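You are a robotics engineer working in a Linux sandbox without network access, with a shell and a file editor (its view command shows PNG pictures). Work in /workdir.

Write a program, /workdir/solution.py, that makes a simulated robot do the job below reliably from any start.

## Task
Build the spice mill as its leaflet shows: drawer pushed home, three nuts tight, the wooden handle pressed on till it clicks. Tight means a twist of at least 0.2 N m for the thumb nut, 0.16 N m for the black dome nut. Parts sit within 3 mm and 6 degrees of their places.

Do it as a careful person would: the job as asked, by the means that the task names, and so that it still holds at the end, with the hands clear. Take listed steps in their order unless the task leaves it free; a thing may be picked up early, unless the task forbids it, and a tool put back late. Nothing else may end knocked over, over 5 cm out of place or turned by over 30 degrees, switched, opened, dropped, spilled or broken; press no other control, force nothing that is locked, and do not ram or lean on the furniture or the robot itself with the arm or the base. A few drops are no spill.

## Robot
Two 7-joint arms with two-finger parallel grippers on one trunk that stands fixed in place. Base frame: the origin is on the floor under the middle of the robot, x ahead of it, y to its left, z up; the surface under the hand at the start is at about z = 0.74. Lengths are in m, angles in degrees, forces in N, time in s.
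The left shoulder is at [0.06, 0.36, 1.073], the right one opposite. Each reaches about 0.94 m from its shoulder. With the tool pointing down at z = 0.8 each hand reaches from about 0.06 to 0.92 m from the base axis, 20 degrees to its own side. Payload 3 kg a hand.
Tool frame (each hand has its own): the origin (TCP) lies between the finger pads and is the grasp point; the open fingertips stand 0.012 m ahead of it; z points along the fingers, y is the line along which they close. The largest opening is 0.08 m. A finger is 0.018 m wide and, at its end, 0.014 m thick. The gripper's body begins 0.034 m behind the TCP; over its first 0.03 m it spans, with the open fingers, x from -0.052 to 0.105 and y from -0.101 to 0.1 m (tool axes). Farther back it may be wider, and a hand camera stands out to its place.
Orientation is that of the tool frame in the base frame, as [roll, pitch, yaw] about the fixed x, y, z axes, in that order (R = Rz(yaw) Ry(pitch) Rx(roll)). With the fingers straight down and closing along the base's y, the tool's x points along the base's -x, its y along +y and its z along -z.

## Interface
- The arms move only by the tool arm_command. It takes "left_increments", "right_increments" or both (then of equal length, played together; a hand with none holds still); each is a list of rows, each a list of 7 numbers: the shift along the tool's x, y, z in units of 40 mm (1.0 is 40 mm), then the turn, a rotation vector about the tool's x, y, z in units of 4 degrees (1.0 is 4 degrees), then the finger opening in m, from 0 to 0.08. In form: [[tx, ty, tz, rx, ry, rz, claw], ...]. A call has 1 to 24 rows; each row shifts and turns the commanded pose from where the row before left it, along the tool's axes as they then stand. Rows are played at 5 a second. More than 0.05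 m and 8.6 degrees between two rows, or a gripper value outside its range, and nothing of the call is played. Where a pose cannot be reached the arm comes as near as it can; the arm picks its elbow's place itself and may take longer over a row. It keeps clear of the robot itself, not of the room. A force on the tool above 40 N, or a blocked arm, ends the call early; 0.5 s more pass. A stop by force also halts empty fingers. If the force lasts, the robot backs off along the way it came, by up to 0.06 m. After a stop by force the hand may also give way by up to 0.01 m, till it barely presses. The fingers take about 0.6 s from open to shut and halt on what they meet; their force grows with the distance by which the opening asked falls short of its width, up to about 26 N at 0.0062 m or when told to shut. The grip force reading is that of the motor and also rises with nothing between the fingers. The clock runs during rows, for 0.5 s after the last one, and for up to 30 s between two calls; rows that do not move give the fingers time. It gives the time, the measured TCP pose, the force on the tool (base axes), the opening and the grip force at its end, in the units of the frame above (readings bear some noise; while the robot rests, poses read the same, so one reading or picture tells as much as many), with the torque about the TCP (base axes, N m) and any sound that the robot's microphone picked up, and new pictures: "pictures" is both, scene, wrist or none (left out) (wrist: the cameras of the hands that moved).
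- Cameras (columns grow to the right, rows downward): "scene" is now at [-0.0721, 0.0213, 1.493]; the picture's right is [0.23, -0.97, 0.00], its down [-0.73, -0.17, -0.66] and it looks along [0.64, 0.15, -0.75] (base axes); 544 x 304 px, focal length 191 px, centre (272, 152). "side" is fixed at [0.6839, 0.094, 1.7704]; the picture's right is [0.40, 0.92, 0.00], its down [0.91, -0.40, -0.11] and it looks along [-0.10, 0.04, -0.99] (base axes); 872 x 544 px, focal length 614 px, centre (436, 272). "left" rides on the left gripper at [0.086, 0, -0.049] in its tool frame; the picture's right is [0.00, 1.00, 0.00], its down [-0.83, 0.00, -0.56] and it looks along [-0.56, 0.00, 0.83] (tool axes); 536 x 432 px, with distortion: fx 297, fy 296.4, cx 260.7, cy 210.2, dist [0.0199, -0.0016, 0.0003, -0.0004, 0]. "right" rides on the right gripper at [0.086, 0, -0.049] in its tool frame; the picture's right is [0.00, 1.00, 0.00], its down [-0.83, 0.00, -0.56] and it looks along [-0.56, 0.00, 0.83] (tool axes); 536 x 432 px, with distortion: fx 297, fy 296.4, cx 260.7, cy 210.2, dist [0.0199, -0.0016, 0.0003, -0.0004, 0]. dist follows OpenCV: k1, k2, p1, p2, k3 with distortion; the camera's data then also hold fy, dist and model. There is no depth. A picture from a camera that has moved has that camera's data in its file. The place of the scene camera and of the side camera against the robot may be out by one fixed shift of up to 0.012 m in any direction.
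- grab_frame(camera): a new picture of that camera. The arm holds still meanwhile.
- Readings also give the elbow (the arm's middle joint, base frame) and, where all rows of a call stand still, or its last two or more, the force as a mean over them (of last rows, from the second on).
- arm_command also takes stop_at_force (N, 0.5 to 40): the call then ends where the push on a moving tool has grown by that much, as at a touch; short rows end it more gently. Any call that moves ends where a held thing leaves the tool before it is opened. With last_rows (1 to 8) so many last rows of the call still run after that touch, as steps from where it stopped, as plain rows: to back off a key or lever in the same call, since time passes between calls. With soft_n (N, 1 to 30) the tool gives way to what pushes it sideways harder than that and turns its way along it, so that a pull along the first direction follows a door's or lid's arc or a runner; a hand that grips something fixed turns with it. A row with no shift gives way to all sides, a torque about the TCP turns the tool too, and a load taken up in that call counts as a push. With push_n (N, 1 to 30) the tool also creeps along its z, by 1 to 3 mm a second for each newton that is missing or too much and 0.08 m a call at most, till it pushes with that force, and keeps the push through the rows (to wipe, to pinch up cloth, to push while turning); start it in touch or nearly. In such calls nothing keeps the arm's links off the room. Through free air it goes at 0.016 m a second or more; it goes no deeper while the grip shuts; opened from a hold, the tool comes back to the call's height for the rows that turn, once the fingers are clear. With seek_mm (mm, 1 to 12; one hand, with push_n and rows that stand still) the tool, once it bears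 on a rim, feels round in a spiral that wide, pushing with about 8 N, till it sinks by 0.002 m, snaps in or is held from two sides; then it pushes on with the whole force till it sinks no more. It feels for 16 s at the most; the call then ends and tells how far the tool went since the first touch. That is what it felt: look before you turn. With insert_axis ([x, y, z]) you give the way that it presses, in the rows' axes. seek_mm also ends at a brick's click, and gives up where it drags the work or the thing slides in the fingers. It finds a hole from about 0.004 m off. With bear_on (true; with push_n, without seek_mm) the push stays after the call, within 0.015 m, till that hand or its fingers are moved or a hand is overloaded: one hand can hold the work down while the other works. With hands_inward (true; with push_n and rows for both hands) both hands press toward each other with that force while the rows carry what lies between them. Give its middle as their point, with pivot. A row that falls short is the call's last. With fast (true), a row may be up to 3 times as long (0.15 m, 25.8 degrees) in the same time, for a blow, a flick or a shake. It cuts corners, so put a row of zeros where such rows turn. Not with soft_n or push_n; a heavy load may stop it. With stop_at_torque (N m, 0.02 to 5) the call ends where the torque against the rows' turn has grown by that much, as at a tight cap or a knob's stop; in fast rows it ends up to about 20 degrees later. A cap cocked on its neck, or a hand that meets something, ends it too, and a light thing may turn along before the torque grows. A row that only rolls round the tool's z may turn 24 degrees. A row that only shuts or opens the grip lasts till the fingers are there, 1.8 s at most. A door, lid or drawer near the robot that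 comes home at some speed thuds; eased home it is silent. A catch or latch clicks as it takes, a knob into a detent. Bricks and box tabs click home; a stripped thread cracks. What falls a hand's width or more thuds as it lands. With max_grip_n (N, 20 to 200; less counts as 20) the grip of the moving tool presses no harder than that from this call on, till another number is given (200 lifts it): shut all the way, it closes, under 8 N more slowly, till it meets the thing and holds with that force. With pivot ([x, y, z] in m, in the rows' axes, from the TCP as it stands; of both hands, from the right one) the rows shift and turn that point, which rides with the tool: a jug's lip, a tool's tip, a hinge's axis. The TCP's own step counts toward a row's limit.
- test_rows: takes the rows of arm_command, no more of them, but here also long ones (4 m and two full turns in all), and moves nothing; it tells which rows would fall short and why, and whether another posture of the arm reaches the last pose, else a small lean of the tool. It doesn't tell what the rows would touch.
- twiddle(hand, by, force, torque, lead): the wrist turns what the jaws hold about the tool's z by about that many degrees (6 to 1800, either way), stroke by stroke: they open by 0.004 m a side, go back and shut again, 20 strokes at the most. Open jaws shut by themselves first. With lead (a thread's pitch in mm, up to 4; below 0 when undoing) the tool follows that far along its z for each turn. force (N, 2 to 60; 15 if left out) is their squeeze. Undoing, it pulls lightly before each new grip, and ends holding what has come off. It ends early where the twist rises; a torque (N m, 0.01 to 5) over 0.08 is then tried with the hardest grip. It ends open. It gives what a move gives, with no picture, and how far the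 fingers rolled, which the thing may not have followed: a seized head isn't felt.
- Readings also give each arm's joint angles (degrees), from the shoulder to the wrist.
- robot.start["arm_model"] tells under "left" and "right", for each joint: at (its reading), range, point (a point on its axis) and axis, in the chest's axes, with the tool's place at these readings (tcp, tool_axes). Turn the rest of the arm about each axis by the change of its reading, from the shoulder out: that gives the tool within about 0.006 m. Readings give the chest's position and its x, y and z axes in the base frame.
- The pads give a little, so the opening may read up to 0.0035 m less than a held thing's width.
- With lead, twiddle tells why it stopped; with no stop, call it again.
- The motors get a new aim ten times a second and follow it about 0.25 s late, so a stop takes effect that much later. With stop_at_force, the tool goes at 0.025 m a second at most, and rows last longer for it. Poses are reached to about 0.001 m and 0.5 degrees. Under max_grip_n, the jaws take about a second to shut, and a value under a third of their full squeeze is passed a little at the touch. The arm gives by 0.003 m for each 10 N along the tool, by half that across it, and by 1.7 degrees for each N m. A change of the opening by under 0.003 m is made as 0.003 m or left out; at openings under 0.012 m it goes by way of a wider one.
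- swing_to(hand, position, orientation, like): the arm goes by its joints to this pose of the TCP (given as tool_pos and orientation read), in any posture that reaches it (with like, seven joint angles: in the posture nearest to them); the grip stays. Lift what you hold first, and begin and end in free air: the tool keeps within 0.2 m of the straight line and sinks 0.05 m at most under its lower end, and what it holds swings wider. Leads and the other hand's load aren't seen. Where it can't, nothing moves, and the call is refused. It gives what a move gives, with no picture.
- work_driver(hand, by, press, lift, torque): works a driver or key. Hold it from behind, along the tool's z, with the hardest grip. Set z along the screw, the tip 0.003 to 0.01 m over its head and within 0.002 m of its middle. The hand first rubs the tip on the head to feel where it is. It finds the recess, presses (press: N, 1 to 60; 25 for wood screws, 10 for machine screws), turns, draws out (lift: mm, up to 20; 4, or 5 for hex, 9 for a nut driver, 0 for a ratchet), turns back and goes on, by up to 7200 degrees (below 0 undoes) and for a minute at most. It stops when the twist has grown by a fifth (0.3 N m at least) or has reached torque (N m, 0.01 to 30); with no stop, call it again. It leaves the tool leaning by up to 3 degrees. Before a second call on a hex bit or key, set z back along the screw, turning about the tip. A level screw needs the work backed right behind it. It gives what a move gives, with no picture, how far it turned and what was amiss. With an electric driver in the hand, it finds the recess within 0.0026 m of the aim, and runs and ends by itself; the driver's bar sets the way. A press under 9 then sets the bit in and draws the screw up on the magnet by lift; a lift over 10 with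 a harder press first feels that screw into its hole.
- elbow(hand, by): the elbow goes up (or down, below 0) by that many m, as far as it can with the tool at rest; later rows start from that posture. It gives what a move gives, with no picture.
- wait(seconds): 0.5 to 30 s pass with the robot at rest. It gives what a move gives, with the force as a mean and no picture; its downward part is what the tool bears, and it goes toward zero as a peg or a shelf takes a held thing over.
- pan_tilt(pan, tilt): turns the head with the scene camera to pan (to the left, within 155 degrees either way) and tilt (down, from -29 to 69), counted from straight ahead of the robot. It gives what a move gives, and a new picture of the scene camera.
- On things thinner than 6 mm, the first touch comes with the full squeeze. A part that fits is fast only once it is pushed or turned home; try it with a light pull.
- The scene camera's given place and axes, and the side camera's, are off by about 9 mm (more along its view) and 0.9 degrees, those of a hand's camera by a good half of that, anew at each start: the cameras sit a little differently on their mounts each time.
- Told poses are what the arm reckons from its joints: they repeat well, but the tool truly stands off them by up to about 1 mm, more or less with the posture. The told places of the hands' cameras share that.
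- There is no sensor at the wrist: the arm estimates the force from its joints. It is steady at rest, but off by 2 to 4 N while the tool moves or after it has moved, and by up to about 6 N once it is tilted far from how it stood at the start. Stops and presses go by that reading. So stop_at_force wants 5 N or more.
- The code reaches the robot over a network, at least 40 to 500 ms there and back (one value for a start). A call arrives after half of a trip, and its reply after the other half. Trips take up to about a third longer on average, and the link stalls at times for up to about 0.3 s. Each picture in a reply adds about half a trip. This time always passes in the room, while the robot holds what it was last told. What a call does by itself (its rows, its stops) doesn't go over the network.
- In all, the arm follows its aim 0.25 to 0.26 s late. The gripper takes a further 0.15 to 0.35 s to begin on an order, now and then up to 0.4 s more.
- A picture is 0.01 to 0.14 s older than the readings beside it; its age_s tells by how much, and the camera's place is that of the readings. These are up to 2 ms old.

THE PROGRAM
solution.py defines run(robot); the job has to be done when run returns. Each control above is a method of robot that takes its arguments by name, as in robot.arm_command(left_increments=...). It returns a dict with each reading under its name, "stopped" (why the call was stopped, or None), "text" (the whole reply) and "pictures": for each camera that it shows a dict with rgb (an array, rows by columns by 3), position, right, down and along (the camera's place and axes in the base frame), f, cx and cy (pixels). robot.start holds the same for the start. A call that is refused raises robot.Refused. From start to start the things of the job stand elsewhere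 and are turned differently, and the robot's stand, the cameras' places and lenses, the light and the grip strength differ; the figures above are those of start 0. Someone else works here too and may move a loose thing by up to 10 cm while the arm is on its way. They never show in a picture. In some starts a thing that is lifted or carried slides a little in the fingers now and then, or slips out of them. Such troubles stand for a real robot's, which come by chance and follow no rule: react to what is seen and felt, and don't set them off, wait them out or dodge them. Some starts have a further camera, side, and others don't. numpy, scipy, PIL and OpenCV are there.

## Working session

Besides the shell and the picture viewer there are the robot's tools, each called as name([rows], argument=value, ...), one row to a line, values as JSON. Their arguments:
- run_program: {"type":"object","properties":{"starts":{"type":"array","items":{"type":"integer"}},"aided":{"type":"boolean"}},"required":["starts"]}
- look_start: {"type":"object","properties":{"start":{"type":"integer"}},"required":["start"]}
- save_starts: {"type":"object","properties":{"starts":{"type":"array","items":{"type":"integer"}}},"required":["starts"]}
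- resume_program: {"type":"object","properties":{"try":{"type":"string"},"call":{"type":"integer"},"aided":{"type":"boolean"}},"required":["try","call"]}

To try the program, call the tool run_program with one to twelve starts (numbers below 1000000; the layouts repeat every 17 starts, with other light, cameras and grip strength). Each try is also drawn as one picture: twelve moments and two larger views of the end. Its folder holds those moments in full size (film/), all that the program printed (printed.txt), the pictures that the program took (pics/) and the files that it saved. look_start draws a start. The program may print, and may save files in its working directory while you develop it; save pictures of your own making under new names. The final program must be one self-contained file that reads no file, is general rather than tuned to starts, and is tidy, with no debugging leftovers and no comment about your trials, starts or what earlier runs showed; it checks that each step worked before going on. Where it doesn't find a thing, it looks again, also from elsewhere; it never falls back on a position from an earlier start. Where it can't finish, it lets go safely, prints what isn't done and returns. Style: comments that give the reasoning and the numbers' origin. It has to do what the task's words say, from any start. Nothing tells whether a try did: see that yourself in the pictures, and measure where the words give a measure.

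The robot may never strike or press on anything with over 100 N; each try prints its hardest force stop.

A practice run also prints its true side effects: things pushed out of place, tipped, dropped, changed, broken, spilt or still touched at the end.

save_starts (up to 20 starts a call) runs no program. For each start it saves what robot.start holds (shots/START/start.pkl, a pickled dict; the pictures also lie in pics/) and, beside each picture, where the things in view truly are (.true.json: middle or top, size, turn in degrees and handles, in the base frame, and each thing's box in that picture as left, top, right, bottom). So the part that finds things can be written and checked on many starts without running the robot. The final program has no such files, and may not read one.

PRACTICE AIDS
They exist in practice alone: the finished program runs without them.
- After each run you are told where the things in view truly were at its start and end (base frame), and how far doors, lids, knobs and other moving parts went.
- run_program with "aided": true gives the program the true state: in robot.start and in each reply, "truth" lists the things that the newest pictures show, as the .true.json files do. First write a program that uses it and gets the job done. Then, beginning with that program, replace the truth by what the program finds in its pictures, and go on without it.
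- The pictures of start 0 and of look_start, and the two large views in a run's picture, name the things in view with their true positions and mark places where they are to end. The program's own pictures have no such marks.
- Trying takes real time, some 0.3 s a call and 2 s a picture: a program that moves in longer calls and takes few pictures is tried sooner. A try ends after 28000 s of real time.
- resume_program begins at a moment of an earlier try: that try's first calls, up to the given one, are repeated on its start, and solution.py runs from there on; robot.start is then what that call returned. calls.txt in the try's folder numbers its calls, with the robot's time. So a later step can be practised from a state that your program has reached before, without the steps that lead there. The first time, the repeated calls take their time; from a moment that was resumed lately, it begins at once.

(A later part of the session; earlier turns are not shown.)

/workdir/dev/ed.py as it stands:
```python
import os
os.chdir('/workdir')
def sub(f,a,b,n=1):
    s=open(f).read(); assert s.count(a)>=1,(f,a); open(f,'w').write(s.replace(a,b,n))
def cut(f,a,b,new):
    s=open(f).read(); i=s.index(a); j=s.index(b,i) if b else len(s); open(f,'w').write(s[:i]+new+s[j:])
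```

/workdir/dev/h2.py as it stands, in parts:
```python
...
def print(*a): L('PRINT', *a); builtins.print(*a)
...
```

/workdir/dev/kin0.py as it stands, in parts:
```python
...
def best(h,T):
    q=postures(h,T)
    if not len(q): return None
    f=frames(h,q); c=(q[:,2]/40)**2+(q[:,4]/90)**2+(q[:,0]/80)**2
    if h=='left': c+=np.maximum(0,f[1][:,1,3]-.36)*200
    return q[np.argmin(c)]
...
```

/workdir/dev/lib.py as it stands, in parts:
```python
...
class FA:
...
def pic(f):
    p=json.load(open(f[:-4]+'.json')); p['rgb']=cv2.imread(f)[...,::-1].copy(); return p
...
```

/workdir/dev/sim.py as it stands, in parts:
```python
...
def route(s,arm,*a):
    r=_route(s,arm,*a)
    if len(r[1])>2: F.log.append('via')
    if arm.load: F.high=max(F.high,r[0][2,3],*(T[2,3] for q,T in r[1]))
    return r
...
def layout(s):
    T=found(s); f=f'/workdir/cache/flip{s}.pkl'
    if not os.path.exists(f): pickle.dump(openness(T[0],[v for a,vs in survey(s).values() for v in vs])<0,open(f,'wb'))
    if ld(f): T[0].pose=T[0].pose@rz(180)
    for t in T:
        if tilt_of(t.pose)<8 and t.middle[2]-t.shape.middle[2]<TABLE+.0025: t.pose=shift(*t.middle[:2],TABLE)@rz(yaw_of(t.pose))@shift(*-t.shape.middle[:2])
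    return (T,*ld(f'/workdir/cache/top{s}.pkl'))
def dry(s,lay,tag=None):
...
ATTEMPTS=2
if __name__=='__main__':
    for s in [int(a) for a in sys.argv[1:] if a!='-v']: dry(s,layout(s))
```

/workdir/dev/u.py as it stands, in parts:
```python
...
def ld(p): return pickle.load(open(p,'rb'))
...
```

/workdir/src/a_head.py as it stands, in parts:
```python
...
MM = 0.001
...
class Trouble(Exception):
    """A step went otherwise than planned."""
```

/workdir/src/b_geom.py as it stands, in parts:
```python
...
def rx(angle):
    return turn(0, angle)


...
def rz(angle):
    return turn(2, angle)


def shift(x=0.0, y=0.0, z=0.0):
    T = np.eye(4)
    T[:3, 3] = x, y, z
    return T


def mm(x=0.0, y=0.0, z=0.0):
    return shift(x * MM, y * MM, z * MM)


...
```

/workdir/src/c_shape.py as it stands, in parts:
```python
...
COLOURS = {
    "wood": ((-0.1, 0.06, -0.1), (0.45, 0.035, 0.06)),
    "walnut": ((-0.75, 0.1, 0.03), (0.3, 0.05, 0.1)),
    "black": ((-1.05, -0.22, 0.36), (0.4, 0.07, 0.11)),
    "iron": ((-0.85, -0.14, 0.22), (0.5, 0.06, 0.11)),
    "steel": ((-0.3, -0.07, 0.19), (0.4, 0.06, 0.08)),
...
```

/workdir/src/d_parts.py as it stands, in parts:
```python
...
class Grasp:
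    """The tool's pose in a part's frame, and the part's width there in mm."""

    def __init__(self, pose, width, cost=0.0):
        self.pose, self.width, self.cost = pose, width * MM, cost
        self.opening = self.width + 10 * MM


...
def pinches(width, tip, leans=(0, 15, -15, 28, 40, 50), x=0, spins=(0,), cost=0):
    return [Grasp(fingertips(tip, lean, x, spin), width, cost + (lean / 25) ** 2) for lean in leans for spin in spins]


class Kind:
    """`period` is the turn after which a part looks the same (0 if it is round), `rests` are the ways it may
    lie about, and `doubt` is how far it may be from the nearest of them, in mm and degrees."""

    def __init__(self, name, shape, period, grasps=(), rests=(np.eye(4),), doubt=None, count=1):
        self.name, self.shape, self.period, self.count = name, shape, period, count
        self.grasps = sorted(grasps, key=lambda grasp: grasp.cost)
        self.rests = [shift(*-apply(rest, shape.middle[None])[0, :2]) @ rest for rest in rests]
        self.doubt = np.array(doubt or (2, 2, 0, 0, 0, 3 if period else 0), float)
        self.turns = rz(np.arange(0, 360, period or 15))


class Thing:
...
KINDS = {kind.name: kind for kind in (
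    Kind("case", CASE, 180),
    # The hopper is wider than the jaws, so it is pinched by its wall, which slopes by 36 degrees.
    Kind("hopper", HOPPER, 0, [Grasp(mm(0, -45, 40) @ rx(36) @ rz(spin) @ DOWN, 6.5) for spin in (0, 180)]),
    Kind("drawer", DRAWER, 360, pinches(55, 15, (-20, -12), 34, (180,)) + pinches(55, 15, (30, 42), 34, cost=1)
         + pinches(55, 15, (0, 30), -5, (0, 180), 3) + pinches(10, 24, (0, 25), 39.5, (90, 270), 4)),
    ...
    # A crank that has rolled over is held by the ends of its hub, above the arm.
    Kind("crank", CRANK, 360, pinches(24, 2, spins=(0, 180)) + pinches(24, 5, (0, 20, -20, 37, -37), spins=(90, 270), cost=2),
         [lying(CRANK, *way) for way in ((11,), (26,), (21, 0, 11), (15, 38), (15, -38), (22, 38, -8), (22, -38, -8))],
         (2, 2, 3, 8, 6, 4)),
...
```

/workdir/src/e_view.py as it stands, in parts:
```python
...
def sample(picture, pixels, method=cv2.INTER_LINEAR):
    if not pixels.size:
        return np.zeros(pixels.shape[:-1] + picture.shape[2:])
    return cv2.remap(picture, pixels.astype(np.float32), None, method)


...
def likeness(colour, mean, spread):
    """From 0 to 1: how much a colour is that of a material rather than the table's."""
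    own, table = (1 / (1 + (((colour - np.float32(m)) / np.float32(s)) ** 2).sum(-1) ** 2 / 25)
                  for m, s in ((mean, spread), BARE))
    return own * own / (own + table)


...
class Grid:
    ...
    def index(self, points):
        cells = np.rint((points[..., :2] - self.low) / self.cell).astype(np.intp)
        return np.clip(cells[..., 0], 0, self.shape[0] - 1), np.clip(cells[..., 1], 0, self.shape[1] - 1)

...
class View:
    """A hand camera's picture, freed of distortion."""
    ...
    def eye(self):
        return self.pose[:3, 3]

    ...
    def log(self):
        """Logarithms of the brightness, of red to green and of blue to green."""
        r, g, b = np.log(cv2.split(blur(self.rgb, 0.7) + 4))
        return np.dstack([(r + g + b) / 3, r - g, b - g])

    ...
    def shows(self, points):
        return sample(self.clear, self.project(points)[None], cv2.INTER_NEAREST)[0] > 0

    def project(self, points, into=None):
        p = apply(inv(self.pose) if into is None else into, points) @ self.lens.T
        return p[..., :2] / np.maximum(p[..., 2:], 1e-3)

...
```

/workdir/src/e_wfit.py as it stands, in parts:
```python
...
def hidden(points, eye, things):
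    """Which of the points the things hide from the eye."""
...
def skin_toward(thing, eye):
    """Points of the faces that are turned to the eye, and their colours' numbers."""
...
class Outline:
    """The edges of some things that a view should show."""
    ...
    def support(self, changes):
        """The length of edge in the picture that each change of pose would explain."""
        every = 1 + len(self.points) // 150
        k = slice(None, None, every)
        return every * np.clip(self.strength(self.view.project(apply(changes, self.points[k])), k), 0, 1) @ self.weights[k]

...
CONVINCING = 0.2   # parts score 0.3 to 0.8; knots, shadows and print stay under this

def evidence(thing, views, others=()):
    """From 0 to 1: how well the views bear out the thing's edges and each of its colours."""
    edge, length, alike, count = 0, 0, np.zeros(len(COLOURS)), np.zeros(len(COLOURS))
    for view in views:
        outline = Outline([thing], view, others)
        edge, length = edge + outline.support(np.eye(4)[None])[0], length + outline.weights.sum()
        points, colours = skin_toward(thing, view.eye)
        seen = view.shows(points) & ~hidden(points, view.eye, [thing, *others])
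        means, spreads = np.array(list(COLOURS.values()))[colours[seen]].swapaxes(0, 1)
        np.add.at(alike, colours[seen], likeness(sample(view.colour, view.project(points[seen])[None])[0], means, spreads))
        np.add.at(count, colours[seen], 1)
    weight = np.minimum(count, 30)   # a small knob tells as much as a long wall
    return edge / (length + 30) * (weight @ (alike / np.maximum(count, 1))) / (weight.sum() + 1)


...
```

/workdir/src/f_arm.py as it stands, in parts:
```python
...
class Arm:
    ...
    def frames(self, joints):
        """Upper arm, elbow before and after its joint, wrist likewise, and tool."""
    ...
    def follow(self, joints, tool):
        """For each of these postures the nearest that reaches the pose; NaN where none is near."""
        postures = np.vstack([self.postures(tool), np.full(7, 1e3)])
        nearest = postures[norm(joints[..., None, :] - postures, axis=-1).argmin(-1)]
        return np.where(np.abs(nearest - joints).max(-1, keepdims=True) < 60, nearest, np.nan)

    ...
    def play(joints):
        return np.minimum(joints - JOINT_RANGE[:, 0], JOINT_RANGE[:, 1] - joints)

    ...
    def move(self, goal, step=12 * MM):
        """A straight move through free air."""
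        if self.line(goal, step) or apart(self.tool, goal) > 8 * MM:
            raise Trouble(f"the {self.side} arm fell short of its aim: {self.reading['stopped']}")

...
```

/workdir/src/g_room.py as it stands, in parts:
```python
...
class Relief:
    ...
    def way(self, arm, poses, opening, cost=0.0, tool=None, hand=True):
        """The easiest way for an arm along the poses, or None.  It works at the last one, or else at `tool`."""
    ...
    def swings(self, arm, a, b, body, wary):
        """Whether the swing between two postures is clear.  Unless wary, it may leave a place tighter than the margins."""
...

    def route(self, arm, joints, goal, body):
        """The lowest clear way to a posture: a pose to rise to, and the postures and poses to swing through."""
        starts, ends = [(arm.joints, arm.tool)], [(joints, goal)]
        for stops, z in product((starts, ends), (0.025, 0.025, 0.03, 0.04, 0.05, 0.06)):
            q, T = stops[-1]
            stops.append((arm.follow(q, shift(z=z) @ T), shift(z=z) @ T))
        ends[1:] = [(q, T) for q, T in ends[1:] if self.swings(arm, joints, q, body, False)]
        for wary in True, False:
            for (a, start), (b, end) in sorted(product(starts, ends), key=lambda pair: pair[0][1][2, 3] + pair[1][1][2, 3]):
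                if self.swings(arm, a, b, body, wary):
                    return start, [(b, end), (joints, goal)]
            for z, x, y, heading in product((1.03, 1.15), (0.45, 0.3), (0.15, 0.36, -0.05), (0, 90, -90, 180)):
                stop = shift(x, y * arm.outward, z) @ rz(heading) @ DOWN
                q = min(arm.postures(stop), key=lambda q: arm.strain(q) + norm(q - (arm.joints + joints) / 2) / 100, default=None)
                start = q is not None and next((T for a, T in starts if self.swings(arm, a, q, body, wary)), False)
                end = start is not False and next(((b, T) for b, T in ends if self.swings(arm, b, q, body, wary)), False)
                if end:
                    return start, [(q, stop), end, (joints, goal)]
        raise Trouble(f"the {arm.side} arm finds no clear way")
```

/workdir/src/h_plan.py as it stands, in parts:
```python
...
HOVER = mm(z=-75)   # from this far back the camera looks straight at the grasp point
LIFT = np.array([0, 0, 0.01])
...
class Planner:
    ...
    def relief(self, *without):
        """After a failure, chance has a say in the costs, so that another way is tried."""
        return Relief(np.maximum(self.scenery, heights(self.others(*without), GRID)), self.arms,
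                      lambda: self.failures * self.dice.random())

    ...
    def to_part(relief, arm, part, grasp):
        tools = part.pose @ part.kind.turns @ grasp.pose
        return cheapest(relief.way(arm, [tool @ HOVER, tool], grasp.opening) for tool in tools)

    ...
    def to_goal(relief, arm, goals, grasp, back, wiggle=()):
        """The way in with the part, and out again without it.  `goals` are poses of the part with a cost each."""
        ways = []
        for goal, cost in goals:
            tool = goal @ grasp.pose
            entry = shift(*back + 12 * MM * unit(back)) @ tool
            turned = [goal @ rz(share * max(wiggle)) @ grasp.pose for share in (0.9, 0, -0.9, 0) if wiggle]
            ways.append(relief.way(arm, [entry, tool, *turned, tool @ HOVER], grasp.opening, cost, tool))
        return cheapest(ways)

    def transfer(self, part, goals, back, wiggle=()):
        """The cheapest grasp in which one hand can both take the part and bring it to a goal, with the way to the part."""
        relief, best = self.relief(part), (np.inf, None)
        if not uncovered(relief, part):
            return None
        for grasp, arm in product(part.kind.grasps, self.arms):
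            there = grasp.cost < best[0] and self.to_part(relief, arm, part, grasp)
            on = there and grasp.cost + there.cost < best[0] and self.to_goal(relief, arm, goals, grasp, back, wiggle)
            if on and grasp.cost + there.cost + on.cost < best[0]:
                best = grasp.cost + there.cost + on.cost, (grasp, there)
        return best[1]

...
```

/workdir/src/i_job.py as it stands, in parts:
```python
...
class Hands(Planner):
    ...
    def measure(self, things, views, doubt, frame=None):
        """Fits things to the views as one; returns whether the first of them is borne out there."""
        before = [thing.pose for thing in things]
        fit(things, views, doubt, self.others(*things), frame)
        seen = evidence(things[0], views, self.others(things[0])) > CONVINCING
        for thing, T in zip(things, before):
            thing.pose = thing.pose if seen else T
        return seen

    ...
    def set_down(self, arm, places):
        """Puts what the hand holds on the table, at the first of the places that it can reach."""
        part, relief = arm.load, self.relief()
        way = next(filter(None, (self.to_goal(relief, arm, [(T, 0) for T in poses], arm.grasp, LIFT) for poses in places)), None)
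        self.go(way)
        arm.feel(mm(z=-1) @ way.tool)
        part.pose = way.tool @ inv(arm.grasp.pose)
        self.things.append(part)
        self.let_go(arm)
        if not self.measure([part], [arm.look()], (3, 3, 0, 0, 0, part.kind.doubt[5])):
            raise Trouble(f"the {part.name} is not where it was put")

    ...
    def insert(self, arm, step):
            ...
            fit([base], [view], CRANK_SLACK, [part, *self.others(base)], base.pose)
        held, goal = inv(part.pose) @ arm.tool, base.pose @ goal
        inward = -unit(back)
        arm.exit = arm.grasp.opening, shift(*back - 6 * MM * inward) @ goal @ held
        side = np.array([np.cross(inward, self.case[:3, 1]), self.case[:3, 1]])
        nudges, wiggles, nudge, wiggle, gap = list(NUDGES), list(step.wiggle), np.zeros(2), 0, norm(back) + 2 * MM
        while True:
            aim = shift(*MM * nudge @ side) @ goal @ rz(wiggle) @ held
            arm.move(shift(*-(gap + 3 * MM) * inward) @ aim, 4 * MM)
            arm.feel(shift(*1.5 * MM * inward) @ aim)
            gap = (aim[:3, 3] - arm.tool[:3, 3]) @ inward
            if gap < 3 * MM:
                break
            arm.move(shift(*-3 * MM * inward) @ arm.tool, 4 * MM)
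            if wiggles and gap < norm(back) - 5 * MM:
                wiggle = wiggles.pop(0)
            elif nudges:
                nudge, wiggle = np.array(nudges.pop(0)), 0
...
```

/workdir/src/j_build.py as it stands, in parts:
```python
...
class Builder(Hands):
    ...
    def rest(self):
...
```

```bash
cd /workdir && cat runs/028_start4/log.txt | cut -c1-200 | head -150; ls runs/028_start4 | head -30
```

```text
== #0 t=0 case
  #46 survey ['hopper', 'drawer', 'bar', 'crank', 'washer', 'ring', 'nut', 'nut', 'spindle', 'dome', 'collar', 'rest', 'holder', 'handle'] [0.483 0.02 ] -119
  case move None
== #46 t=71 drawer
   #49 measure drawerx1 1v ev 0.53 ok err [-0.2, -1.3, -0.2] yaw 0.0 tilt 0/0
    #51 feel short 0.0
  #53 took drawer right lean 0 width 55.5 cost 0.4
    #57 feel short 0.0
   #60 measure drawerx1 1v ev 0.51 ok err [-0.0, -1.3, -0.2] yaw -0.1 tilt 0/0
  #60 set down
   #63 measure drawerx1 1v ev 0.22 ok err [-0.4, -1.9, -0.2] yaw -0.1 tilt 0/0
    #65 feel short 1.5
  #67 took drawer right lean 20 width 55.8 cost 1.0
PRINT Attempt 1 failed: the right arm finds no clear way.
   #115 measure hopperx1 5v ev 0.41 ok err [-0.9, 0.8, 0.0] tilt 0/0
   #115 measure barx1 5v ev 0.64 ok err [-0.5, -1.7, 0.0] yaw -0.5 tilt 0/0
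   #115 measure crankx1 5v ev 0.56 ok err [-0.5, -1.2, 0.0] yaw 0.2 tilt 0/0
   #115 measure washerx1 5v ev 0.78 ok err [-0.4, -0.9, 0.0] tilt 0/0
   #115 measure ringx1 5v ev 0.51 ok err [-0.5, -0.1, 0.0] tilt 0/0
   #115 measure nutx1 5v ev 0.80 ok err [-1.3, 1.0, 0.5] tilt 0/0
   #115 measure nutx1 5v ev 0.56 ok err [-0.6, 0.4, 0.5] tilt 0/0
   #115 measure spindlex1 5v ev 0.37 ok err [-0.9, 0.5, 0.5] tilt 0/0
   #115 measure domex1 5v ev 0.63 ok err [-1.1, 1.0, 0.0] tilt 0/0
   #115 measure collarx1 5v ev 0.41 ok err [-2.4, -1.0, -0.5] tilt 0/0
   #115 measure restx1 5v ev 0.54 ok err [-0.4, -1.6, 0.0] yaw -0.4 tilt 0/0
   #115 measure holderx1 5v ev 0.55 ok no truth
   #115 measure handlex1 5v ev 0.47 ok err [-0.8, 0.9, -0.3] tilt 78/78
   #115 measure casex1 5v ev 0.24 ok err [-0.7, 1.0, 0.5] yaw 0.5 tilt 0/0
  #115 survey ['hopper', 'bar', 'crank', 'washer', 'ring', 'nut', 'nut', 'spindle', 'dome', 'collar', 'rest', 'holder', 'handle'] [0.483 0.021] -119
    #118 feel short 0.0
   #121 measure drawerx1 1v ev 0.22 ok err [-0.7, -1.3, -0.2] yaw 0.2 tilt 0/0
  #121 set down
   #123 measure drawerx1 1v ev 0.20 ok err [-0.9, -1.4, -0.2] yaw 0.2 tilt 0/0
    #125 feel short 0.0
  #127 took drawer right lean 20 width 55.8 cost 1.4
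   #132 measure casex1 1v ev 0.12 NO err [-0.7, 1.0, 0.5] yaw 0.5 tilt 0/0
PRINT Attempt 2 failed: the mill is not where it was.
   #179 measure hopperx1 5v ev 0.40 ok err [-1.2, 1.0, 0.0] tilt 0/0
   #179 measure barx1 5v ev 0.69 ok err [-0.6, -1.7, 0.0] yaw -0.6 tilt 0/0
   #179 measure crankx1 5v ev 0.45 ok err [-0.5, -1.3, 0.0] yaw 0.4 tilt 0/0
   #179 measure washerx1 5v ev 0.75 ok err [-0.3, -1.0, 0.0] tilt 0/0
   #179 measure ringx1 5v ev 0.40 ok err [-0.8, 0.5, 0.0] tilt 0/0
   #179 measure nutx1 5v ev 0.82 ok err [-1.3, 1.2, 0.5] tilt 0/0
   #179 measure nutx1 5v ev 0.53 ok err [0.2, 0.3, 0.5] tilt 0/0
   #179 measure spindlex1 5v ev 0.34 ok err [-0.8, 0.9, 0.5] tilt 0/0
   #179 measure domex1 5v ev 0.66 ok err [-1.3, 1.0, 0.0] tilt 0/0
   #179 measure collarx1 5v ev 0.42 ok err [-2.6, -1.1, -0.5] tilt 0/0
   #179 measure restx1 5v ev 0.56 ok err [-0.4, -1.6, 0.0] yaw -0.4 tilt 0/0
   #179 measure holderx1 5v ev 0.53 ok no truth
   #179 measure handlex1 5v ev 0.45 ok err [-0.7, 1.0, -0.3] tilt 78/78
   #179 measure casex1 5v ev 0.27 ok err [-1.0, 0.7, 0.5] yaw 0.9 tilt 0/0
  #179 survey ['hopper', 'bar', 'crank', 'washer', 'ring', 'nut', 'nut', 'spindle', 'dome', 'collar', 'rest', 'holder', 'handle'] [0.483 0.021] -119
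    #182 feel short 0.0
   #185 measure drawerx1 1v ev 0.21 ok err [-0.1, -1.3, -0.2] yaw 0.2 tilt 0/0
  #185 set down
   #187 measure drawerx1 1v ev 0.22 ok err [-0.1, -1.4, -0.2] yaw 0.2 tilt 0/0
    #189 feel short 0.0
  #191 took drawer right lean 20 width 55.9 cost 2.9
   #196 measure casex1 1v ev 0.08 NO err [-1.0, 0.7, 0.5] yaw 0.9 tilt 0/0
PRINT Attempt 3 failed: the mill is not where it was.
   #245 measure hopperx1 5v ev 0.41 ok err [-1.2, 0.8, 0.0] tilt 0/0
   #245 measure barx1 5v ev 0.64 ok err [-0.6, -1.6, 0.0] yaw -0.6 tilt 0/0
   #245 measure crankx1 5v ev 0.53 ok err [-0.5, -1.1, 0.0] yaw 0.3 tilt 0/0
   #245 measure washerx1 5v ev 0.79 ok err [-0.4, -0.9, 0.0] tilt 0/0
   #245 measure ringx1 5v ev 0.51 ok err [-0.6, 0.4, 0.0] tilt 0/0
   #245 measure nutx1 5v ev 0.79 ok err [-1.2, 1.0, 0.5] tilt 0/0
   #245 measure nutx1 5v ev 0.57 ok err [-0.3, 0.7, 0.5] tilt 0/0
   #245 measure spindlex1 5v ev 0.36 ok err [-0.9, 0.6, 0.5] tilt 0/0
   #245 measure domex1 5v ev 0.65 ok err [-1.0, 1.0, 0.0] tilt 0/0
   #245 measure collarx1 5v ev 0.43 ok err [-2.3, -1.0, -0.5] tilt 0/0
   #245 measure restx1 5v ev 0.54 ok err [-0.6, -1.6, 0.0] yaw -0.4 tilt 0/0
   #245 measure holderx1 5v ev 0.56 ok no truth
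   #245 measure handlex1 5v ev 0.47 ok err [-0.9, 1.2, -0.3] tilt 78/78
   #245 measure casex1 5v ev 0.24 ok err [-0.9, 1.1, 0.5] yaw 0.5 tilt 0/0
  #245 survey ['hopper', 'bar', 'crank', 'washer', 'ring', 'nut', 'nut', 'spindle', 'dome', 'collar', 'rest', 'holder', 'handle'] [0.483 0.021] -119
    #248 feel short 0.0
   #251 measure drawerx1 1v ev 0.20 ok err [-0.4, -2.1, -0.2] yaw -0.1 tilt 0/0
  #251 set down
   #253 measure drawerx1 1v ev 0.20 NO err [-0.4, -2.1, -0.2] yaw -0.1 tilt 0/0
PRINT Attempt 4 failed: the drawer is not where it was.
   #301 measure hopperx1 5v ev 0.60 ok err [-0.9, 0.9, 0.0] tilt 0/0
   #301 measure barx1 5v ev 0.71 ok err [-0.7, -1.9, 0.0] yaw -0.5 tilt 0/0
   #301 measure crankx1 5v ev 0.55 ok err [-0.5, -1.2, 0.0] yaw 0.3 tilt 0/0
   #301 measure washerx1 5v ev 0.75 ok err [-0.5, -0.9, 0.0] tilt 0/0
   #301 measure ringx1 5v ev 0.52 ok err [-0.5, 0.6, 0.0] tilt 0/0
   #301 measure nutx1 5v ev 0.82 ok err [-1.6, 1.1, 0.5] tilt 0/0
   #301 measure nutx1 5v ev 0.53 ok err [-0.1, 0.5, 0.5] tilt 0/0
   #301 measure spindlex1 5v ev 0.37 ok err [-0.8, 0.4, 0.5] tilt 0/0
   #301 measure domex1 5v ev 0.67 ok err [-1.2, 1.0, 0.0] tilt 0/0
   #301 measure collarx1 5v ev 0.41 ok err [-2.5, -1.0, -0.5] tilt 0/0
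   #301 measure restx1 5v ev 0.56 ok err [-0.6, -1.5, 0.0] yaw -0.5 tilt 0/0
   #301 measure holderx1 5v ev 0.53 ok no truth
   #301 measure handlex1 5v ev 0.45 ok err [-0.7, 1.1, -0.3] tilt 78/78
   #301 measure drawerx1 5v ev 0.43 ok err [-0.6, 0.0, -0.2] yaw 0.1 tilt 0/0
   #301 measure casex1 5v ev 0.31 ok err [-1.1, 0.5, 0.5] yaw 0.7 tilt 0/0
  #301 survey ['hopper', 'bar', 'crank', 'washer', 'ring', 'nut', 'nut', 'spindle', 'dome', 'collar', 'rest', 'holder', 'handle', 'drawer'] [0.483 0.021] -119
   #305 measure drawerx1 1v ev 0.12 NO err [-0.6, 0.0, -0.2] yaw 0.1 tilt 0/0
PRINT Attempt 5 failed: the drawer is not where it was.
   #353 measure hopperx1 5v ev 0.59 ok err [-1.2, 0.7, 0.0] tilt 0/0
   #353 measure barx1 5v ev 0.71 ok err [-0.6, -2.0, 0.0] yaw -0.5 tilt 0/0
   #353 measure crankx1 5v ev 0.49 ok err [-0.7, -1.2, 0.0] yaw 0.3 tilt 0/0
   #353 measure washerx1 5v ev 0.75 ok err [-0.4, -1.0, 0.0] tilt 0/0
   #353 measure ringx1 5v ev 0.50 ok err [-0.6, 0.5, 0.0] tilt 0/0
   #353 measure nutx1 5v ev 0.81 ok err [-1.5, 1.2, 0.5] tilt 0/0
   #353 measure nutx1 5v ev 0.52 ok err [-0.3, 0.6, 0.5] tilt 0/0
   #353 measure spindlex1 5v ev 0.34 ok err [-0.7, 0.4, 0.5] tilt 0/0
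   #353 measure domex1 5v ev 0.65 ok err [-1.2, 0.9, 0.0] tilt 0/0
   #353 measure collarx1 5v ev 0.41 ok err [-2.6, -1.2, -0.5] tilt 0/0
   #353 measure restx1 5v ev 0.56 ok err [-0.6, -1.7, 0.0] yaw -0.4 tilt 0/0
   #353 measure holderx1 5v ev 0.55 ok no truth
   #353 measure handlex1 5v ev 0.45 ok err [-0.8, 1.1, -0.3] tilt 78/78
   #353 measure drawerx1 5v ev 0.44 ok err [-0.7, -0.2, -0.2] yaw 0.1 tilt 0/0
   #353 measure casex1 5v ev 0.31 ok err [-1.1, 0.4, 0.5] yaw 0.8 tilt 0/0
  #353 survey ['hopper', 'bar', 'crank', 'washer', 'ring', 'nut', 'nut', 'spindle', 'dome', 'collar', 'rest', 'holder', 'handle', 'drawer'] [0.483 0.02 ] -119
   #357 measure drawerx1 1v ev 0.21 ok err [-0.2, -2.0, -0.2] yaw -0.0 tilt 0/0
    #359 feel short 0.0
  #361 took drawer right lean 20 width 55.8 cost 3.4
PRINT Attempt 6 failed: the right arm finds no clear way.
    #363 feel short 0.0
   #366 measure drawerx1 1v ev 0.20 ok err [-0.6, -0.7, -0.2] yaw -0.4 tilt 0/0
  #366 set down
PRINT Not done: drawer, ring, spindle, hopper, bar, nut, nut, washer, collar, crank, dome, handle 368 calls, t=734, real 674
calls.txt
film
film.png
log.txt
pics
printed.txt
solution.py
state0.pkl
views.pkl
```

View /workdir/runs/028_start4/film.png

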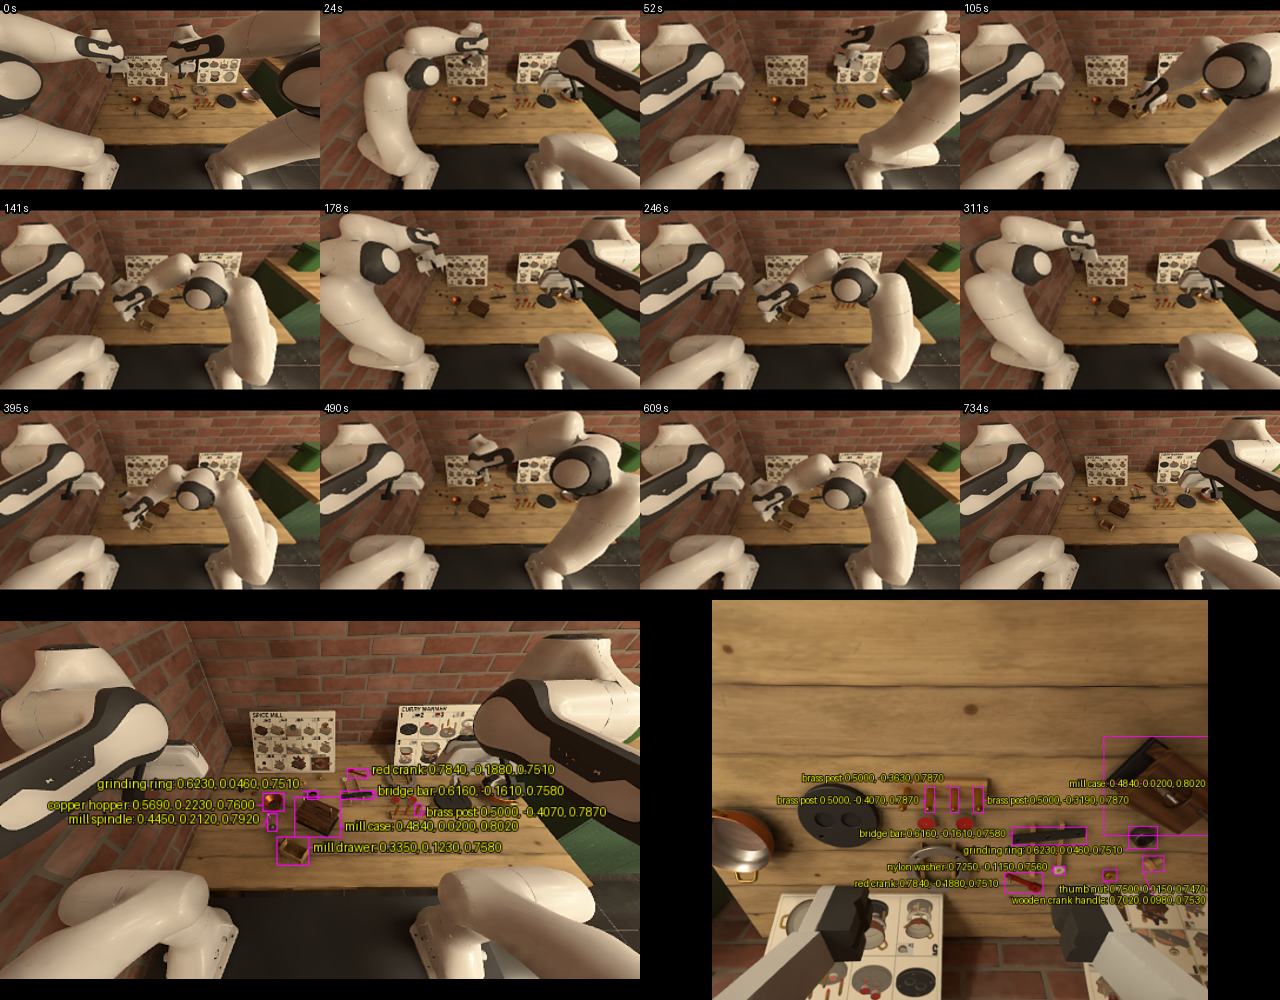

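```bash
cd /workdir && ls runs/028_start4/pics | grep -v json | tr '\n' ' ' | cut -c1-1500; cat dev/lib.py; sed -n 45,70p runs/028_start4/calls.txt | cut -c1-150
```

```text
000_left.png 000_right.png 000_scene.png 000_side.png 003_left.png 006_left.png 008_left.png 011_left.png 013_left.png 016_left.png 018_left.png 021_left.png 023_left.png 026_left.png 028_left.png 032_right.png 034_right.png 037_right.png 040_right.png 042_right.png 045_right.png 047_right.png 049_right.png 052_right.png 055_right.png 057_right.png 061_right.png 075_right.png 079_right.png 090_left.png 092_left.png 094_left.png 098_left.png 100_left.png 102_left.png 104_left.png 107_left.png 109_left.png 111_left.png 113_left.png 117_right.png 119_right.png 121_right.png 124_right.png 126_right.png 128_right.png 130_right.png 132_right.png 135_right.png 137_right.png 139_right.png 146_right.png 148_right.png 159_right.png 164_left.png 166_left.png 168_left.png 170_left.png 172_left.png 175_left.png 177_left.png 179_left.png 181_left.png 183_left.png 185_left.png 189_right.png 191_right.png 193_right.png 195_right.png 197_right.png 199_right.png 202_right.png 204_right.png 206_right.png 208_right.png 210_right.png 217_right.png 219_right.png 229_right.png 234_left.png 236_left.png 238_left.png 243_left.png 245_left.png 247_left.png 249_left.png 251_left.png 253_left.png 255_left.png 257_left.png 261_right.png 263_right.png 265_right.png 267_right.png 269_right.png 271_right.png 273_right.png 275_right.png 278_right.png 280_right.png 282_right.png 289_right.png 291_right.png 295_left.png 297_left.png 299_left.png 301_left.png 303_left.png 306_left.png 308_left.png 310_left.png 
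import glob,json,time,sys,os,pickle
from u import ld,montage,truth,start,offset
for f in sorted(glob.glob('/workdir/src/*.py')):
    if os.path.basename(f)[0] in globals().get('ONLY','abcdefgh'): exec(compile(open(f).read(),f,'exec'))
RUNS={int(r.split('start')[1]):r for r in sorted(glob.glob('/workdir/runs/02[013]_*'))+open('/workdir/cache/runs.txt').read().split()}
class FA:
    def __init__(s,side): s.side=side; s.mount=np.eye(4); s.opening=.08; s.wood=np.zeros(3)
def pic(f):
    p=json.load(open(f[:-4]+'.json')); p['rgb']=cv2.imread(f)[...,::-1].copy(); return p
def survey(s,cal=True):
    out={}
    for h in('left','right'):
        a=FA(h); fn=f'/workdir/cache/mount_{s}_{h}.npy'
        if cal and os.path.exists(fn): a.mount=np.load(fn)
        out[h]=(a,[View(pic(f),a) for f in sorted(glob.glob(RUNS[s]+f'/pics/*_{h}.png'))[1:12]])
        a.cast=np.median([v.log[::4,::4,1:] for v in out[h][1]],(0,1,2))
    return out
VERB=False
class Th:
    def __init__(s,name,shape,pose): s.name,s.shape,s.pose=name,shape,pose
SH={'mill case':CASE,'mill drawer':DRAWER,'grinding ring':RING,'mill spindle':SPINDLE,'copper hopper':HOPPER,'bridge bar':BAR,'nylon washer':WASHER,'steel collar':COLLAR,'red crank':CRANK,'thumb nut':NUT,'black dome nut':DOME,'wooden crank handle':HANDLE,'mill parts rest':REST,'spindle holder':HOLDER}
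def truths(s):
    out=[]
    for t in truth(s):
        if t['name'] in SH:
            sh=SH[t['name']]; out.append(Th(t['name'],sh,shift(*t['centre'])@rz(t['yaw'])@shift(*-sh.middle))); out[-1].t=t
    return out
def overlay(v,things,others=(),size=300,gain=1.5):
    o=Outline(things,v,others)
    if len(o.points)<3: return np.zeros((size,size,3),np.uint8)
    uv=v.project(o.points); c=(uv.min(0)+uv.max(0))/2; S=size/(np.ptp(uv,axis=0).max()*1.1+14)
    M=np.array([[S,0,size/2-S*c[0]],[0,S,size/2-S*c[1]]]); im=np.clip(cv2.warpAffine(v.rgb,M,(size,size),flags=cv2.INTER_CUBIC)*gain,0,255).astype(np.uint8)
    for p in uv@M[:,:2].T+M[:,2]: cv2.circle(im,tuple(np.round(p*16).astype(int)),12,(0,255,255),-1,shift=4)
    return im
def nearest(V,t,n=4):
    c=apply(t.pose,t.shape.middle[None]); return sorted([v for v in V if v.shows(c)[0]],key=lambda v:norm(v.eye-c[0]))[:n]
NM={'case':'mill case','drawer':'mill drawer','ring':'grinding ring','spindle':'mill spindle','hopper':'copper hopper','bar':'bridge bar','washer':'nylon washer','collar':'steel collar','crank':'red crank','nut':'thumb nut','dome':'black dome nut','handle':'wooden crank handle','rest':'mill parts rest','holder':'spindle holder'}
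def off(s,t):
    d=[norm(np.array(x['centre'])-t.middle)*1e3 for x in truth(s) if x['name']==NM[t.name]]; return min(d) if d else -1
def found(s): return [Thing(KINDS[n],T) for n,T in ld(f'/workdir/cache/found{s}.pkl')]
45 70.9 s swing_to
46 71.3 s grab_frame
47 105.2 s swing_to
48 106.7 s arm_command
49 107.2 s grab_frame
50 109.3 s arm_command
51 113.2 s arm_command
52 115.3 s arm_command
53 117.3 s arm_command
54 122.6 s arm_command
55 125.4 s swing_to
56 126.8 s swing_to
57 130.4 s arm_command
58 131.9 s arm_command
59 134.5 s arm_command
60 135.0 s grab_frame
61 140.9 s swing_to
62 142.2 s swing_to
63 142.7 s grab_frame
64 144.7 s arm_command
65 148.7 s arm_command
66 150.8 s arm_command
67 152.7 s arm_command
68 157.5 s arm_command
69 162.8 s swing_to
70 166.1 s swing_to
```

```bash
cd /workdir && cat > dev/w1.py <<'E'
# overlay single-view fits of a run:  python w1.py RUN [call numbers]
exec(open('/workdir/dev/lib.py').read())
def load_run(run):
    run=glob.glob(f'/workdir/runs/{run}*')[0] if not run.startswith('/') else run
    pics=[f for f in sorted(glob.glob(run+'/pics/*.png'),key=lambda f:int(os.path.basename(f).split('_')[0])) if not os.path.basename(f).startswith('000')]
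    grabs=[int(l.split()[0]) for l in open(run+'/calls.txt') if 'grab_frame' in l]
    st=ld(sorted(glob.glob(run+'/state*.pkl'))[0]); out=[]
    for e in ld(run+'/views.pkl'):
        n,side,P,things,T0=e[:5]; x=e[5] if len(e)>5 else {}
        a=FA(side); a.mount,a.cast=st['arms'][side=='right'][:2]; a.opening=x.get('opening',.066)
        v=View(pic(pics[len(pics)-len(grabs)+grabs.index(n)]),a)
        out.append((n,v,[Thing(KINDS[k],T) for k,T in things],[Thing(KINDS[k],T) for k,T in x.get('others',[])],T0))
    return out
def whole(v,things,others,gain=1.3):
    im=np.clip(v.rgb*gain,0,255).astype(np.uint8); im[v.clear==0]//=2
    o=Outline(things,v,others)
    for p in v.project(o.points): cv2.circle(im,tuple(np.round(p*16).astype(int)),10,(0,255,255),-1,shift=4)
    return im
def parts_of(thing,v,others=()):
    o=Outline([thing],v,others); e=o.support(np.eye(4)[None])[0]/(o.weights.sum()+30)
    p,c=skin_toward(thing,v.eye); s=v.shows(p)&~hidden(p,v.eye,[thing,*others]); col=sample(v.colour,v.project(p[s])[None])[0]; out=f'edge {e:.2f}'
    for n in set(c[s]): k=list(COLOURS)[n]; x=col[c[s]==n]; out+=f' | {k} n{len(x)} like {likeness(x,*COLOURS[k]).mean():.2f} med {np.median(x,0).round(2).tolist()}'
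    return out
if __name__=='__main__':
    R=load_run(sys.argv[1]); want=[int(a) for a in sys.argv[2:]]; ims=[]
    for n,v,things,others,T0 in R:
        if n in want or not want:
            print(n,things[0].name,parts_of(things[0],v,others+things[1:])); im=whole(v,things,others); cv2.putText(im,f'{n} {things[0].name}',(5,20),0,.6,(255,255,255),2); ims.append(im)
    while len(ims)%3: ims.append(ims[0]*0)
    cv2.imwrite('/workdir/pics/w1.png',np.vstack([np.hstack(ims[i:i+3]) for i in range(0,len(ims),3)])[...,::-1])
E
cd dev && python w1.py 028 49 60 63 132 196 305
```

```text
49 drawer edge 0.67 | wood n48 like 0.81 med [-0.18000000715255737, 0.07000000029802322, -0.10999999940395355] | walnut n9 like 0.79 med [-0.5199999809265137, 0.07999999821186066, 0.10999999940395355] | brass n4 like 0.81 med [-0.4399999976158142, 0.07999999821186066, -0.5400000214576721]
60 drawer edge 0.61 | wood n48 like 0.84 med [-0.05999999865889549, 0.10000000149011612, -0.14000000059604645] | walnut n9 like 0.89 med [-0.8199999928474426, 0.14000000059604645, -0.029999999329447746] | brass n4 like 0.93 med [-1.0499999523162842, 0.20000000298023224, -0.7200000286102295]
63 drawer edge 0.60 | wood n29 like 0.63 med [0.14000000059604645, 0.07000000029802322, -0.029999999329447746] | walnut n55 like 0.07 med [-1.7200000286102295, 0.18000000715255737, 0.10999999940395355] | brass n10 like 0.54 med [-1.1799999475479126, 0.18000000715255737, -0.7599999904632568]
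132 case edge 0.18 | walnut n54 like 0.50 med [-0.9200000166893005, 0.05999999865889549, 0.07000000029802322] | black n36 like 0.00 med [-0.9100000262260437, 0.07000000029802322, -0.0]
196 case edge 0.14 | walnut n54 like 0.51 med [-0.8799999952316284, 0.05000000074505806, 0.05999999865889549] | black n36 like 0.01 med [-0.9599999785423279, 0.07000000029802322, 0.0]
305 drawer edge 0.59 | wood n29 like 0.57 med [0.1899999976158142, 0.07000000029802322, -0.029999999329447746] | walnut n55 like 0.06 med [-1.7200000286102295, 0.20999999344348907, 0.14000000059604645] | brass n10 like 0.55 med [-1.2100000381469727, 0.20000000298023224, -0.7799999713897705]
```

View /workdir/pics/w1.png

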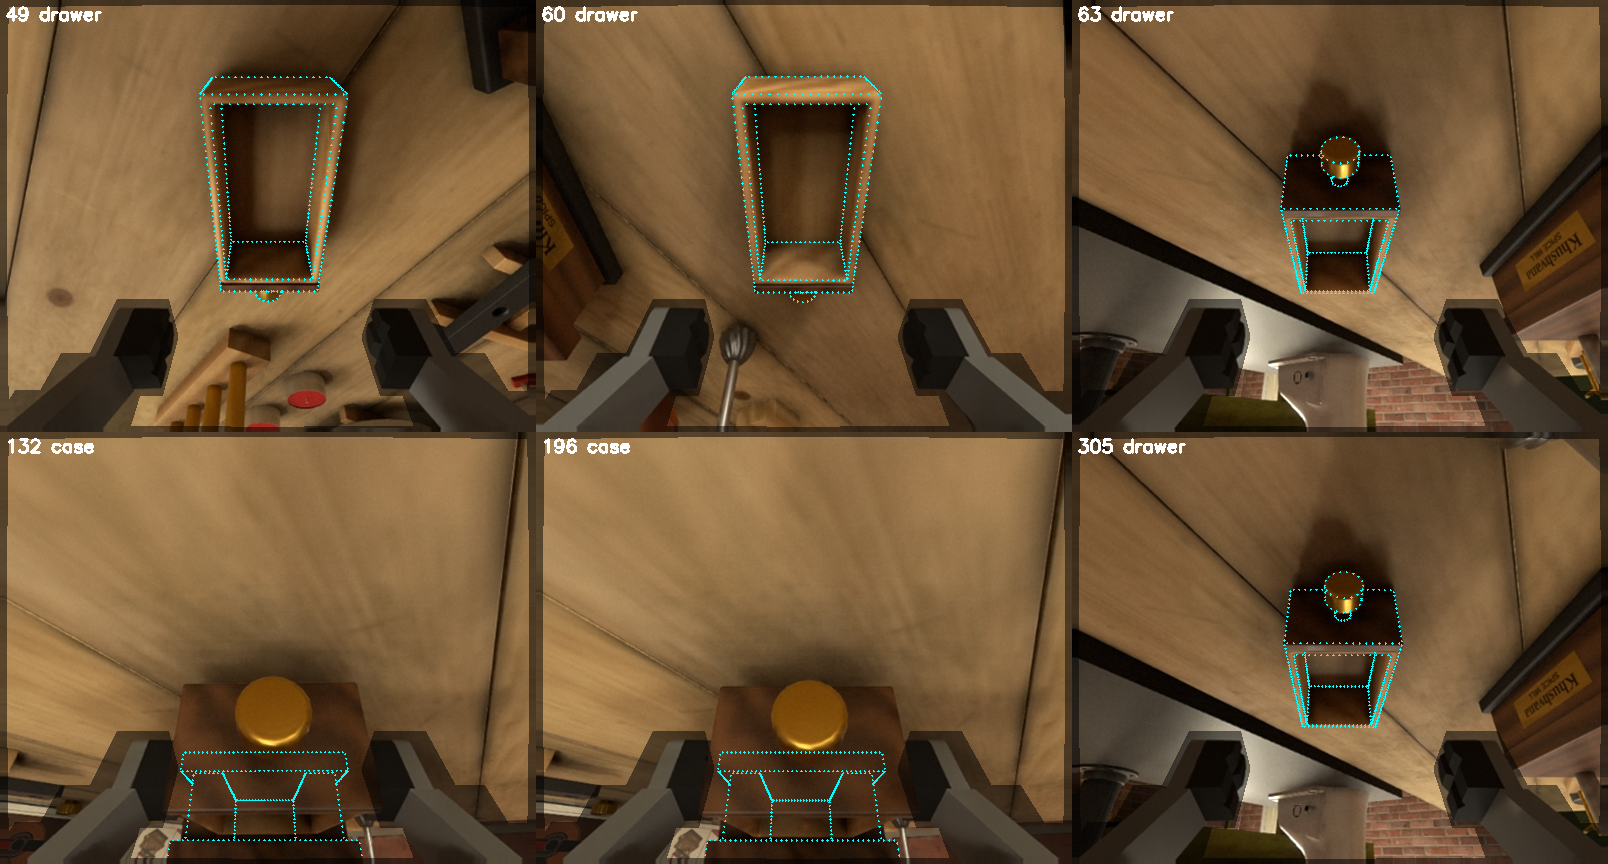

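```bash
cd /workdir
cat > /tmp/e.py <<'E'
exec(open('/workdir/dev/ed.py').read())
# evidence: colour counts for less when a thing is only confirmed
sub('src/e_wfit.py','''def evidence(thing, views, others=()):
    """From 0 to 1: how well the views bear out the thing's edges and each of its colours."""''','''def evidence(thing, views, others=(), trust=0.0):
    """From 0 to 1: how well the views bear out the thing's edges and each of its colours.  Shade
    falsifies colours from close by, so for a thing that is expected some of that is taken on trust."""''')
sub('src/e_wfit.py','''    return edge / (length + 30) * (weight @ (alike / np.maximum(count, 1))) / (weight.sum() + 1)''',
'''    return edge / (length + 30) * (trust + (1 - trust) * weight @ (alike / np.maximum(count, 1)) / (weight.sum() + 1))''')
sub('src/i_job.py','''evidence(things[0], views, self.others(things[0])) > CONVINCING''','''evidence(things[0], views, self.others(things[0]), 0.5) > CONVINCING''')
# look from higher up before a level insertion
sub('src/h_plan.py','''            turned = [goal @ rz(share * max(wiggle)) @ grasp.pose for share in (0.9, 0, -0.9, 0) if wiggle]
            ways.append(relief.way(arm, [entry, tool, *turned, tool @ HOVER], grasp.opening, cost, tool))''',
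'''            above = [mm(z=150) @ entry] * int(back[2] < MM)   # the drawer would hide the case from the camera
            turned = [goal @ rz(share * max(wiggle)) @ grasp.pose for share in (0.9, 0, -0.9, 0) if wiggle]
            ways.append(relief.way(arm, [*above, entry, tool, *turned, tool @ HOVER], grasp.opening, cost, tool))''')
sub('src/i_job.py','''            arm.move(shift(*-(gap + 3 * MM) * inward) @ aim, 4 * MM)
''','''            arm.move(shift(*-(gap + 3 * MM) * inward) @ aim, 8 * MM)
''')
cut('src/g_room.py','    def route(self',None,'''    def route(self, arm, joints, goal, body):
        """The lowest clear way to a posture: a pose to rise to, and the postures to swing through.
        Where no single swing is clear, a tree of swings is grown through random postures on the way."""
        starts, ends, dice = [(arm.joints, arm.tool)], [(joints, goal)], np.random.default_rng(0)
        for stops, z in product((starts, ends), (0.025, 0.025, 0.03, 0.04, 0.05, 0.06)):
            q, T = stops[-1]
            stops.append((arm.follow(q, shift(z=z) @ T), shift(z=z) @ T))
        ends[1:] = [(q, T) for q, T in ends[1:] if self.swings(arm, joints, q, body, False)]
        for wary in True, False:
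            for (a, start), (b, end) in sorted(product(starts, ends), key=lambda pair: pair[0][1][2, 3] + pair[1][1][2, 3]):
                if self.swings(arm, a, b, body, wary):
                    return start, [(b, end), (joints, goal)]
            tree = [(start, [(a, start)]) for a, start in starts if np.isfinite(a).all()]
            for breadth in np.linspace(0, 40, 400):
                q = arm.joints + dice.uniform(0.1, 0.9) * (joints - arm.joints) + dice.normal(0, breadth, 7)
                T = arm.frames(q)[-1]
                if arm.play(q).min() < 6 or q[3] < 42 or T[2, 2] > -0.3 or not self.swings(arm, q, q, body, True):
                    continue
                for start, stops in sorted(tree, key=lambda branch: norm(branch[1][-1][0] - q) + 60 * len(branch[1]))[:12]:
                    if self.swings(arm, stops[-1][0], q, body, wary):
                        for b, end in ends:
                            if self.swings(arm, b, q, body, wary):
                                return start, [*stops[1:], (q, T), (b, end), (joints, goal)]
                        tree.append((start, [*stops, (q, T)]))
                        break
        raise Trouble(f"the {arm.side} arm finds no clear way")
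''')
sub('dev/sim.py','''if __name__=='__main__':
    for s in [int(a) for a in sys.argv[1:] if a!='-v']: dry(s,layout(s))''','''def from_run(run):
    d=glob.glob(f'/workdir/runs/{run}*')[0]; st=ld(d+'/state0.pkl')
    return int(d.split('start')[1])%17,([Thing(KINDS[n],T) for n,T in st['mill']+st['things']],st['table'],st['scenery'])
if __name__=='__main__':
    for a in sys.argv[1:]:
        if a[0]=='r': dry(*from_run(a[1:]),a)
        elif a!='-v': dry(int(a),layout(int(a)))''')
sub('dev/sim.py',"if len(r[1])>2: F.log.append('via')","if len(r[1])>2: F.log.append(f'via{len(r[1])-2}')")
E
python /tmp/e.py && cd dev && time python sim.py -v r028
```

```text
r028 OK 57s h0.29 drawer:r0/0.2; edge; ASIDE drawer [0.33 0.12]; drawer:r20/1.5; via1; ring:r0/0.3; spindle:r0/0.4; hopper:l36/0.3; bar:r15/0.3; nut:l0/0.2; nut:l0/0.5; washer:r0/0.3; collar:l15/0.8; crank:r0/0.8; dome:l0/0.2; az60; handle:l0/0.4; ASIDE handle [0.62 0.13]; handle:l40/1.8
real	0m57.092s
user	1m16.898s
sys	0m0.331s
```

```bash
cd /workdir && cat > /tmp/e.py <<'E'
exec(open('/workdir/dev/ed.py').read())
sub('src/d_parts.py','''    """The tool's pose in a part's frame, and the part's width there in mm."""

    def __init__(self, pose, width, cost=0.0):
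        self.pose, self.width, self.cost = pose, width * MM, cost
''','''    """The tool's pose in a part's frame, and the part's width there in mm.  A grasp that holds
    the part `askew` serves only to put it down, where it then falls back to rest."""

    def __init__(self, pose, width, cost=0.0, askew=None):
        self.put, self.pose = pose, pose if askew is None else askew @ pose
        self.width, self.cost = width * MM, cost
''')
sub('src/d_parts.py','''class Kind:''','''def rolled_pinches(roll):
    """Upright pinches of the hub's and the arm's edges, for a crank that lies rolled over on its lowest corner."""
    askew, aside = mm(z=5) @ rx(-roll) @ mm(z=-11.3), mm(y=3 * np.sin(np.radians(roll)))
    return [Grasp((aside if x else mm()) @ grasp.pose, width, grasp.cost, askew)
            for x, width in ((0, 25), (35, 13.5), (65, 13.5)) for grasp in pinches(width, 2, (0, 20, -20, 40), x, (0, 180), 4)]


class Kind:''')
sub('src/d_parts.py','''pinches(24, 5, (0, 20, -20, 37, -37), spins=(90, 270), cost=2),''','''pinches(24, 5, (0, 20, -20, 37, -37), spins=(90, 270), cost=2)
         + pinches(14, 1, (0, 25), 45, (0, 180), 3) + rolled_pinches(38) + rolled_pinches(-38),''')
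sub('src/h_plan.py','''            tool = goal @ grasp.pose
            entry''','''            tool = goal @ grasp.put
            entry''')
sub('src/h_plan.py','''            there = grasp.cost < best[0] and self.to_part(relief, arm, part, grasp)
''','''            there = grasp.cost < best[0] and (grasp.put is grasp.pose or back is LIFT) and self.to_part(relief, arm, part, grasp)
''')
sub('src/i_job.py','''way.tool @ inv(arm.grasp.pose)
        self.things.append(part)''','''way.tool @ inv(arm.grasp.put)
        self.things.append(part)''')
sub('src/i_job.py','''(3, 3, 0, 0, 0, part.kind.doubt[5])''','''(4, 4, 0, 0, 0, part.kind.doubt[5])''')
E
python /tmp/e.py && cd dev && export OMP_NUM_THREADS=1 OPENBLAS_NUM_THREADS=1; (python sim.py 0 10 > /tmp/a.txt 2>&1 &  python sim.py 3 > /tmp/b.txt 2>&1; wait; cat /tmp/a.txt /tmp/b.txt)
```

```text
0 OK 70s h0.26 case [0.58 0.08] -80 -> [0.57 0.12] -45; ASIDE crank [0.48 0.01]; az-30
10 OK 75s h0.29 case [0.58 0.18] -96 -> [0.59 0.23] -105; ASIDE crank [ 0.46 -0.  ]; az30; ASIDE handle [ 0.43 -0.01]
3 FAIL crank 60s h0.26 ASIDE drawer [0.32 0.07]; [ 0.812 -0.06   0.748] top1 all/tips/palm/both/ik/way [74 10 26  6  0  0] seat 69; !no hand can get at the crank.
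```

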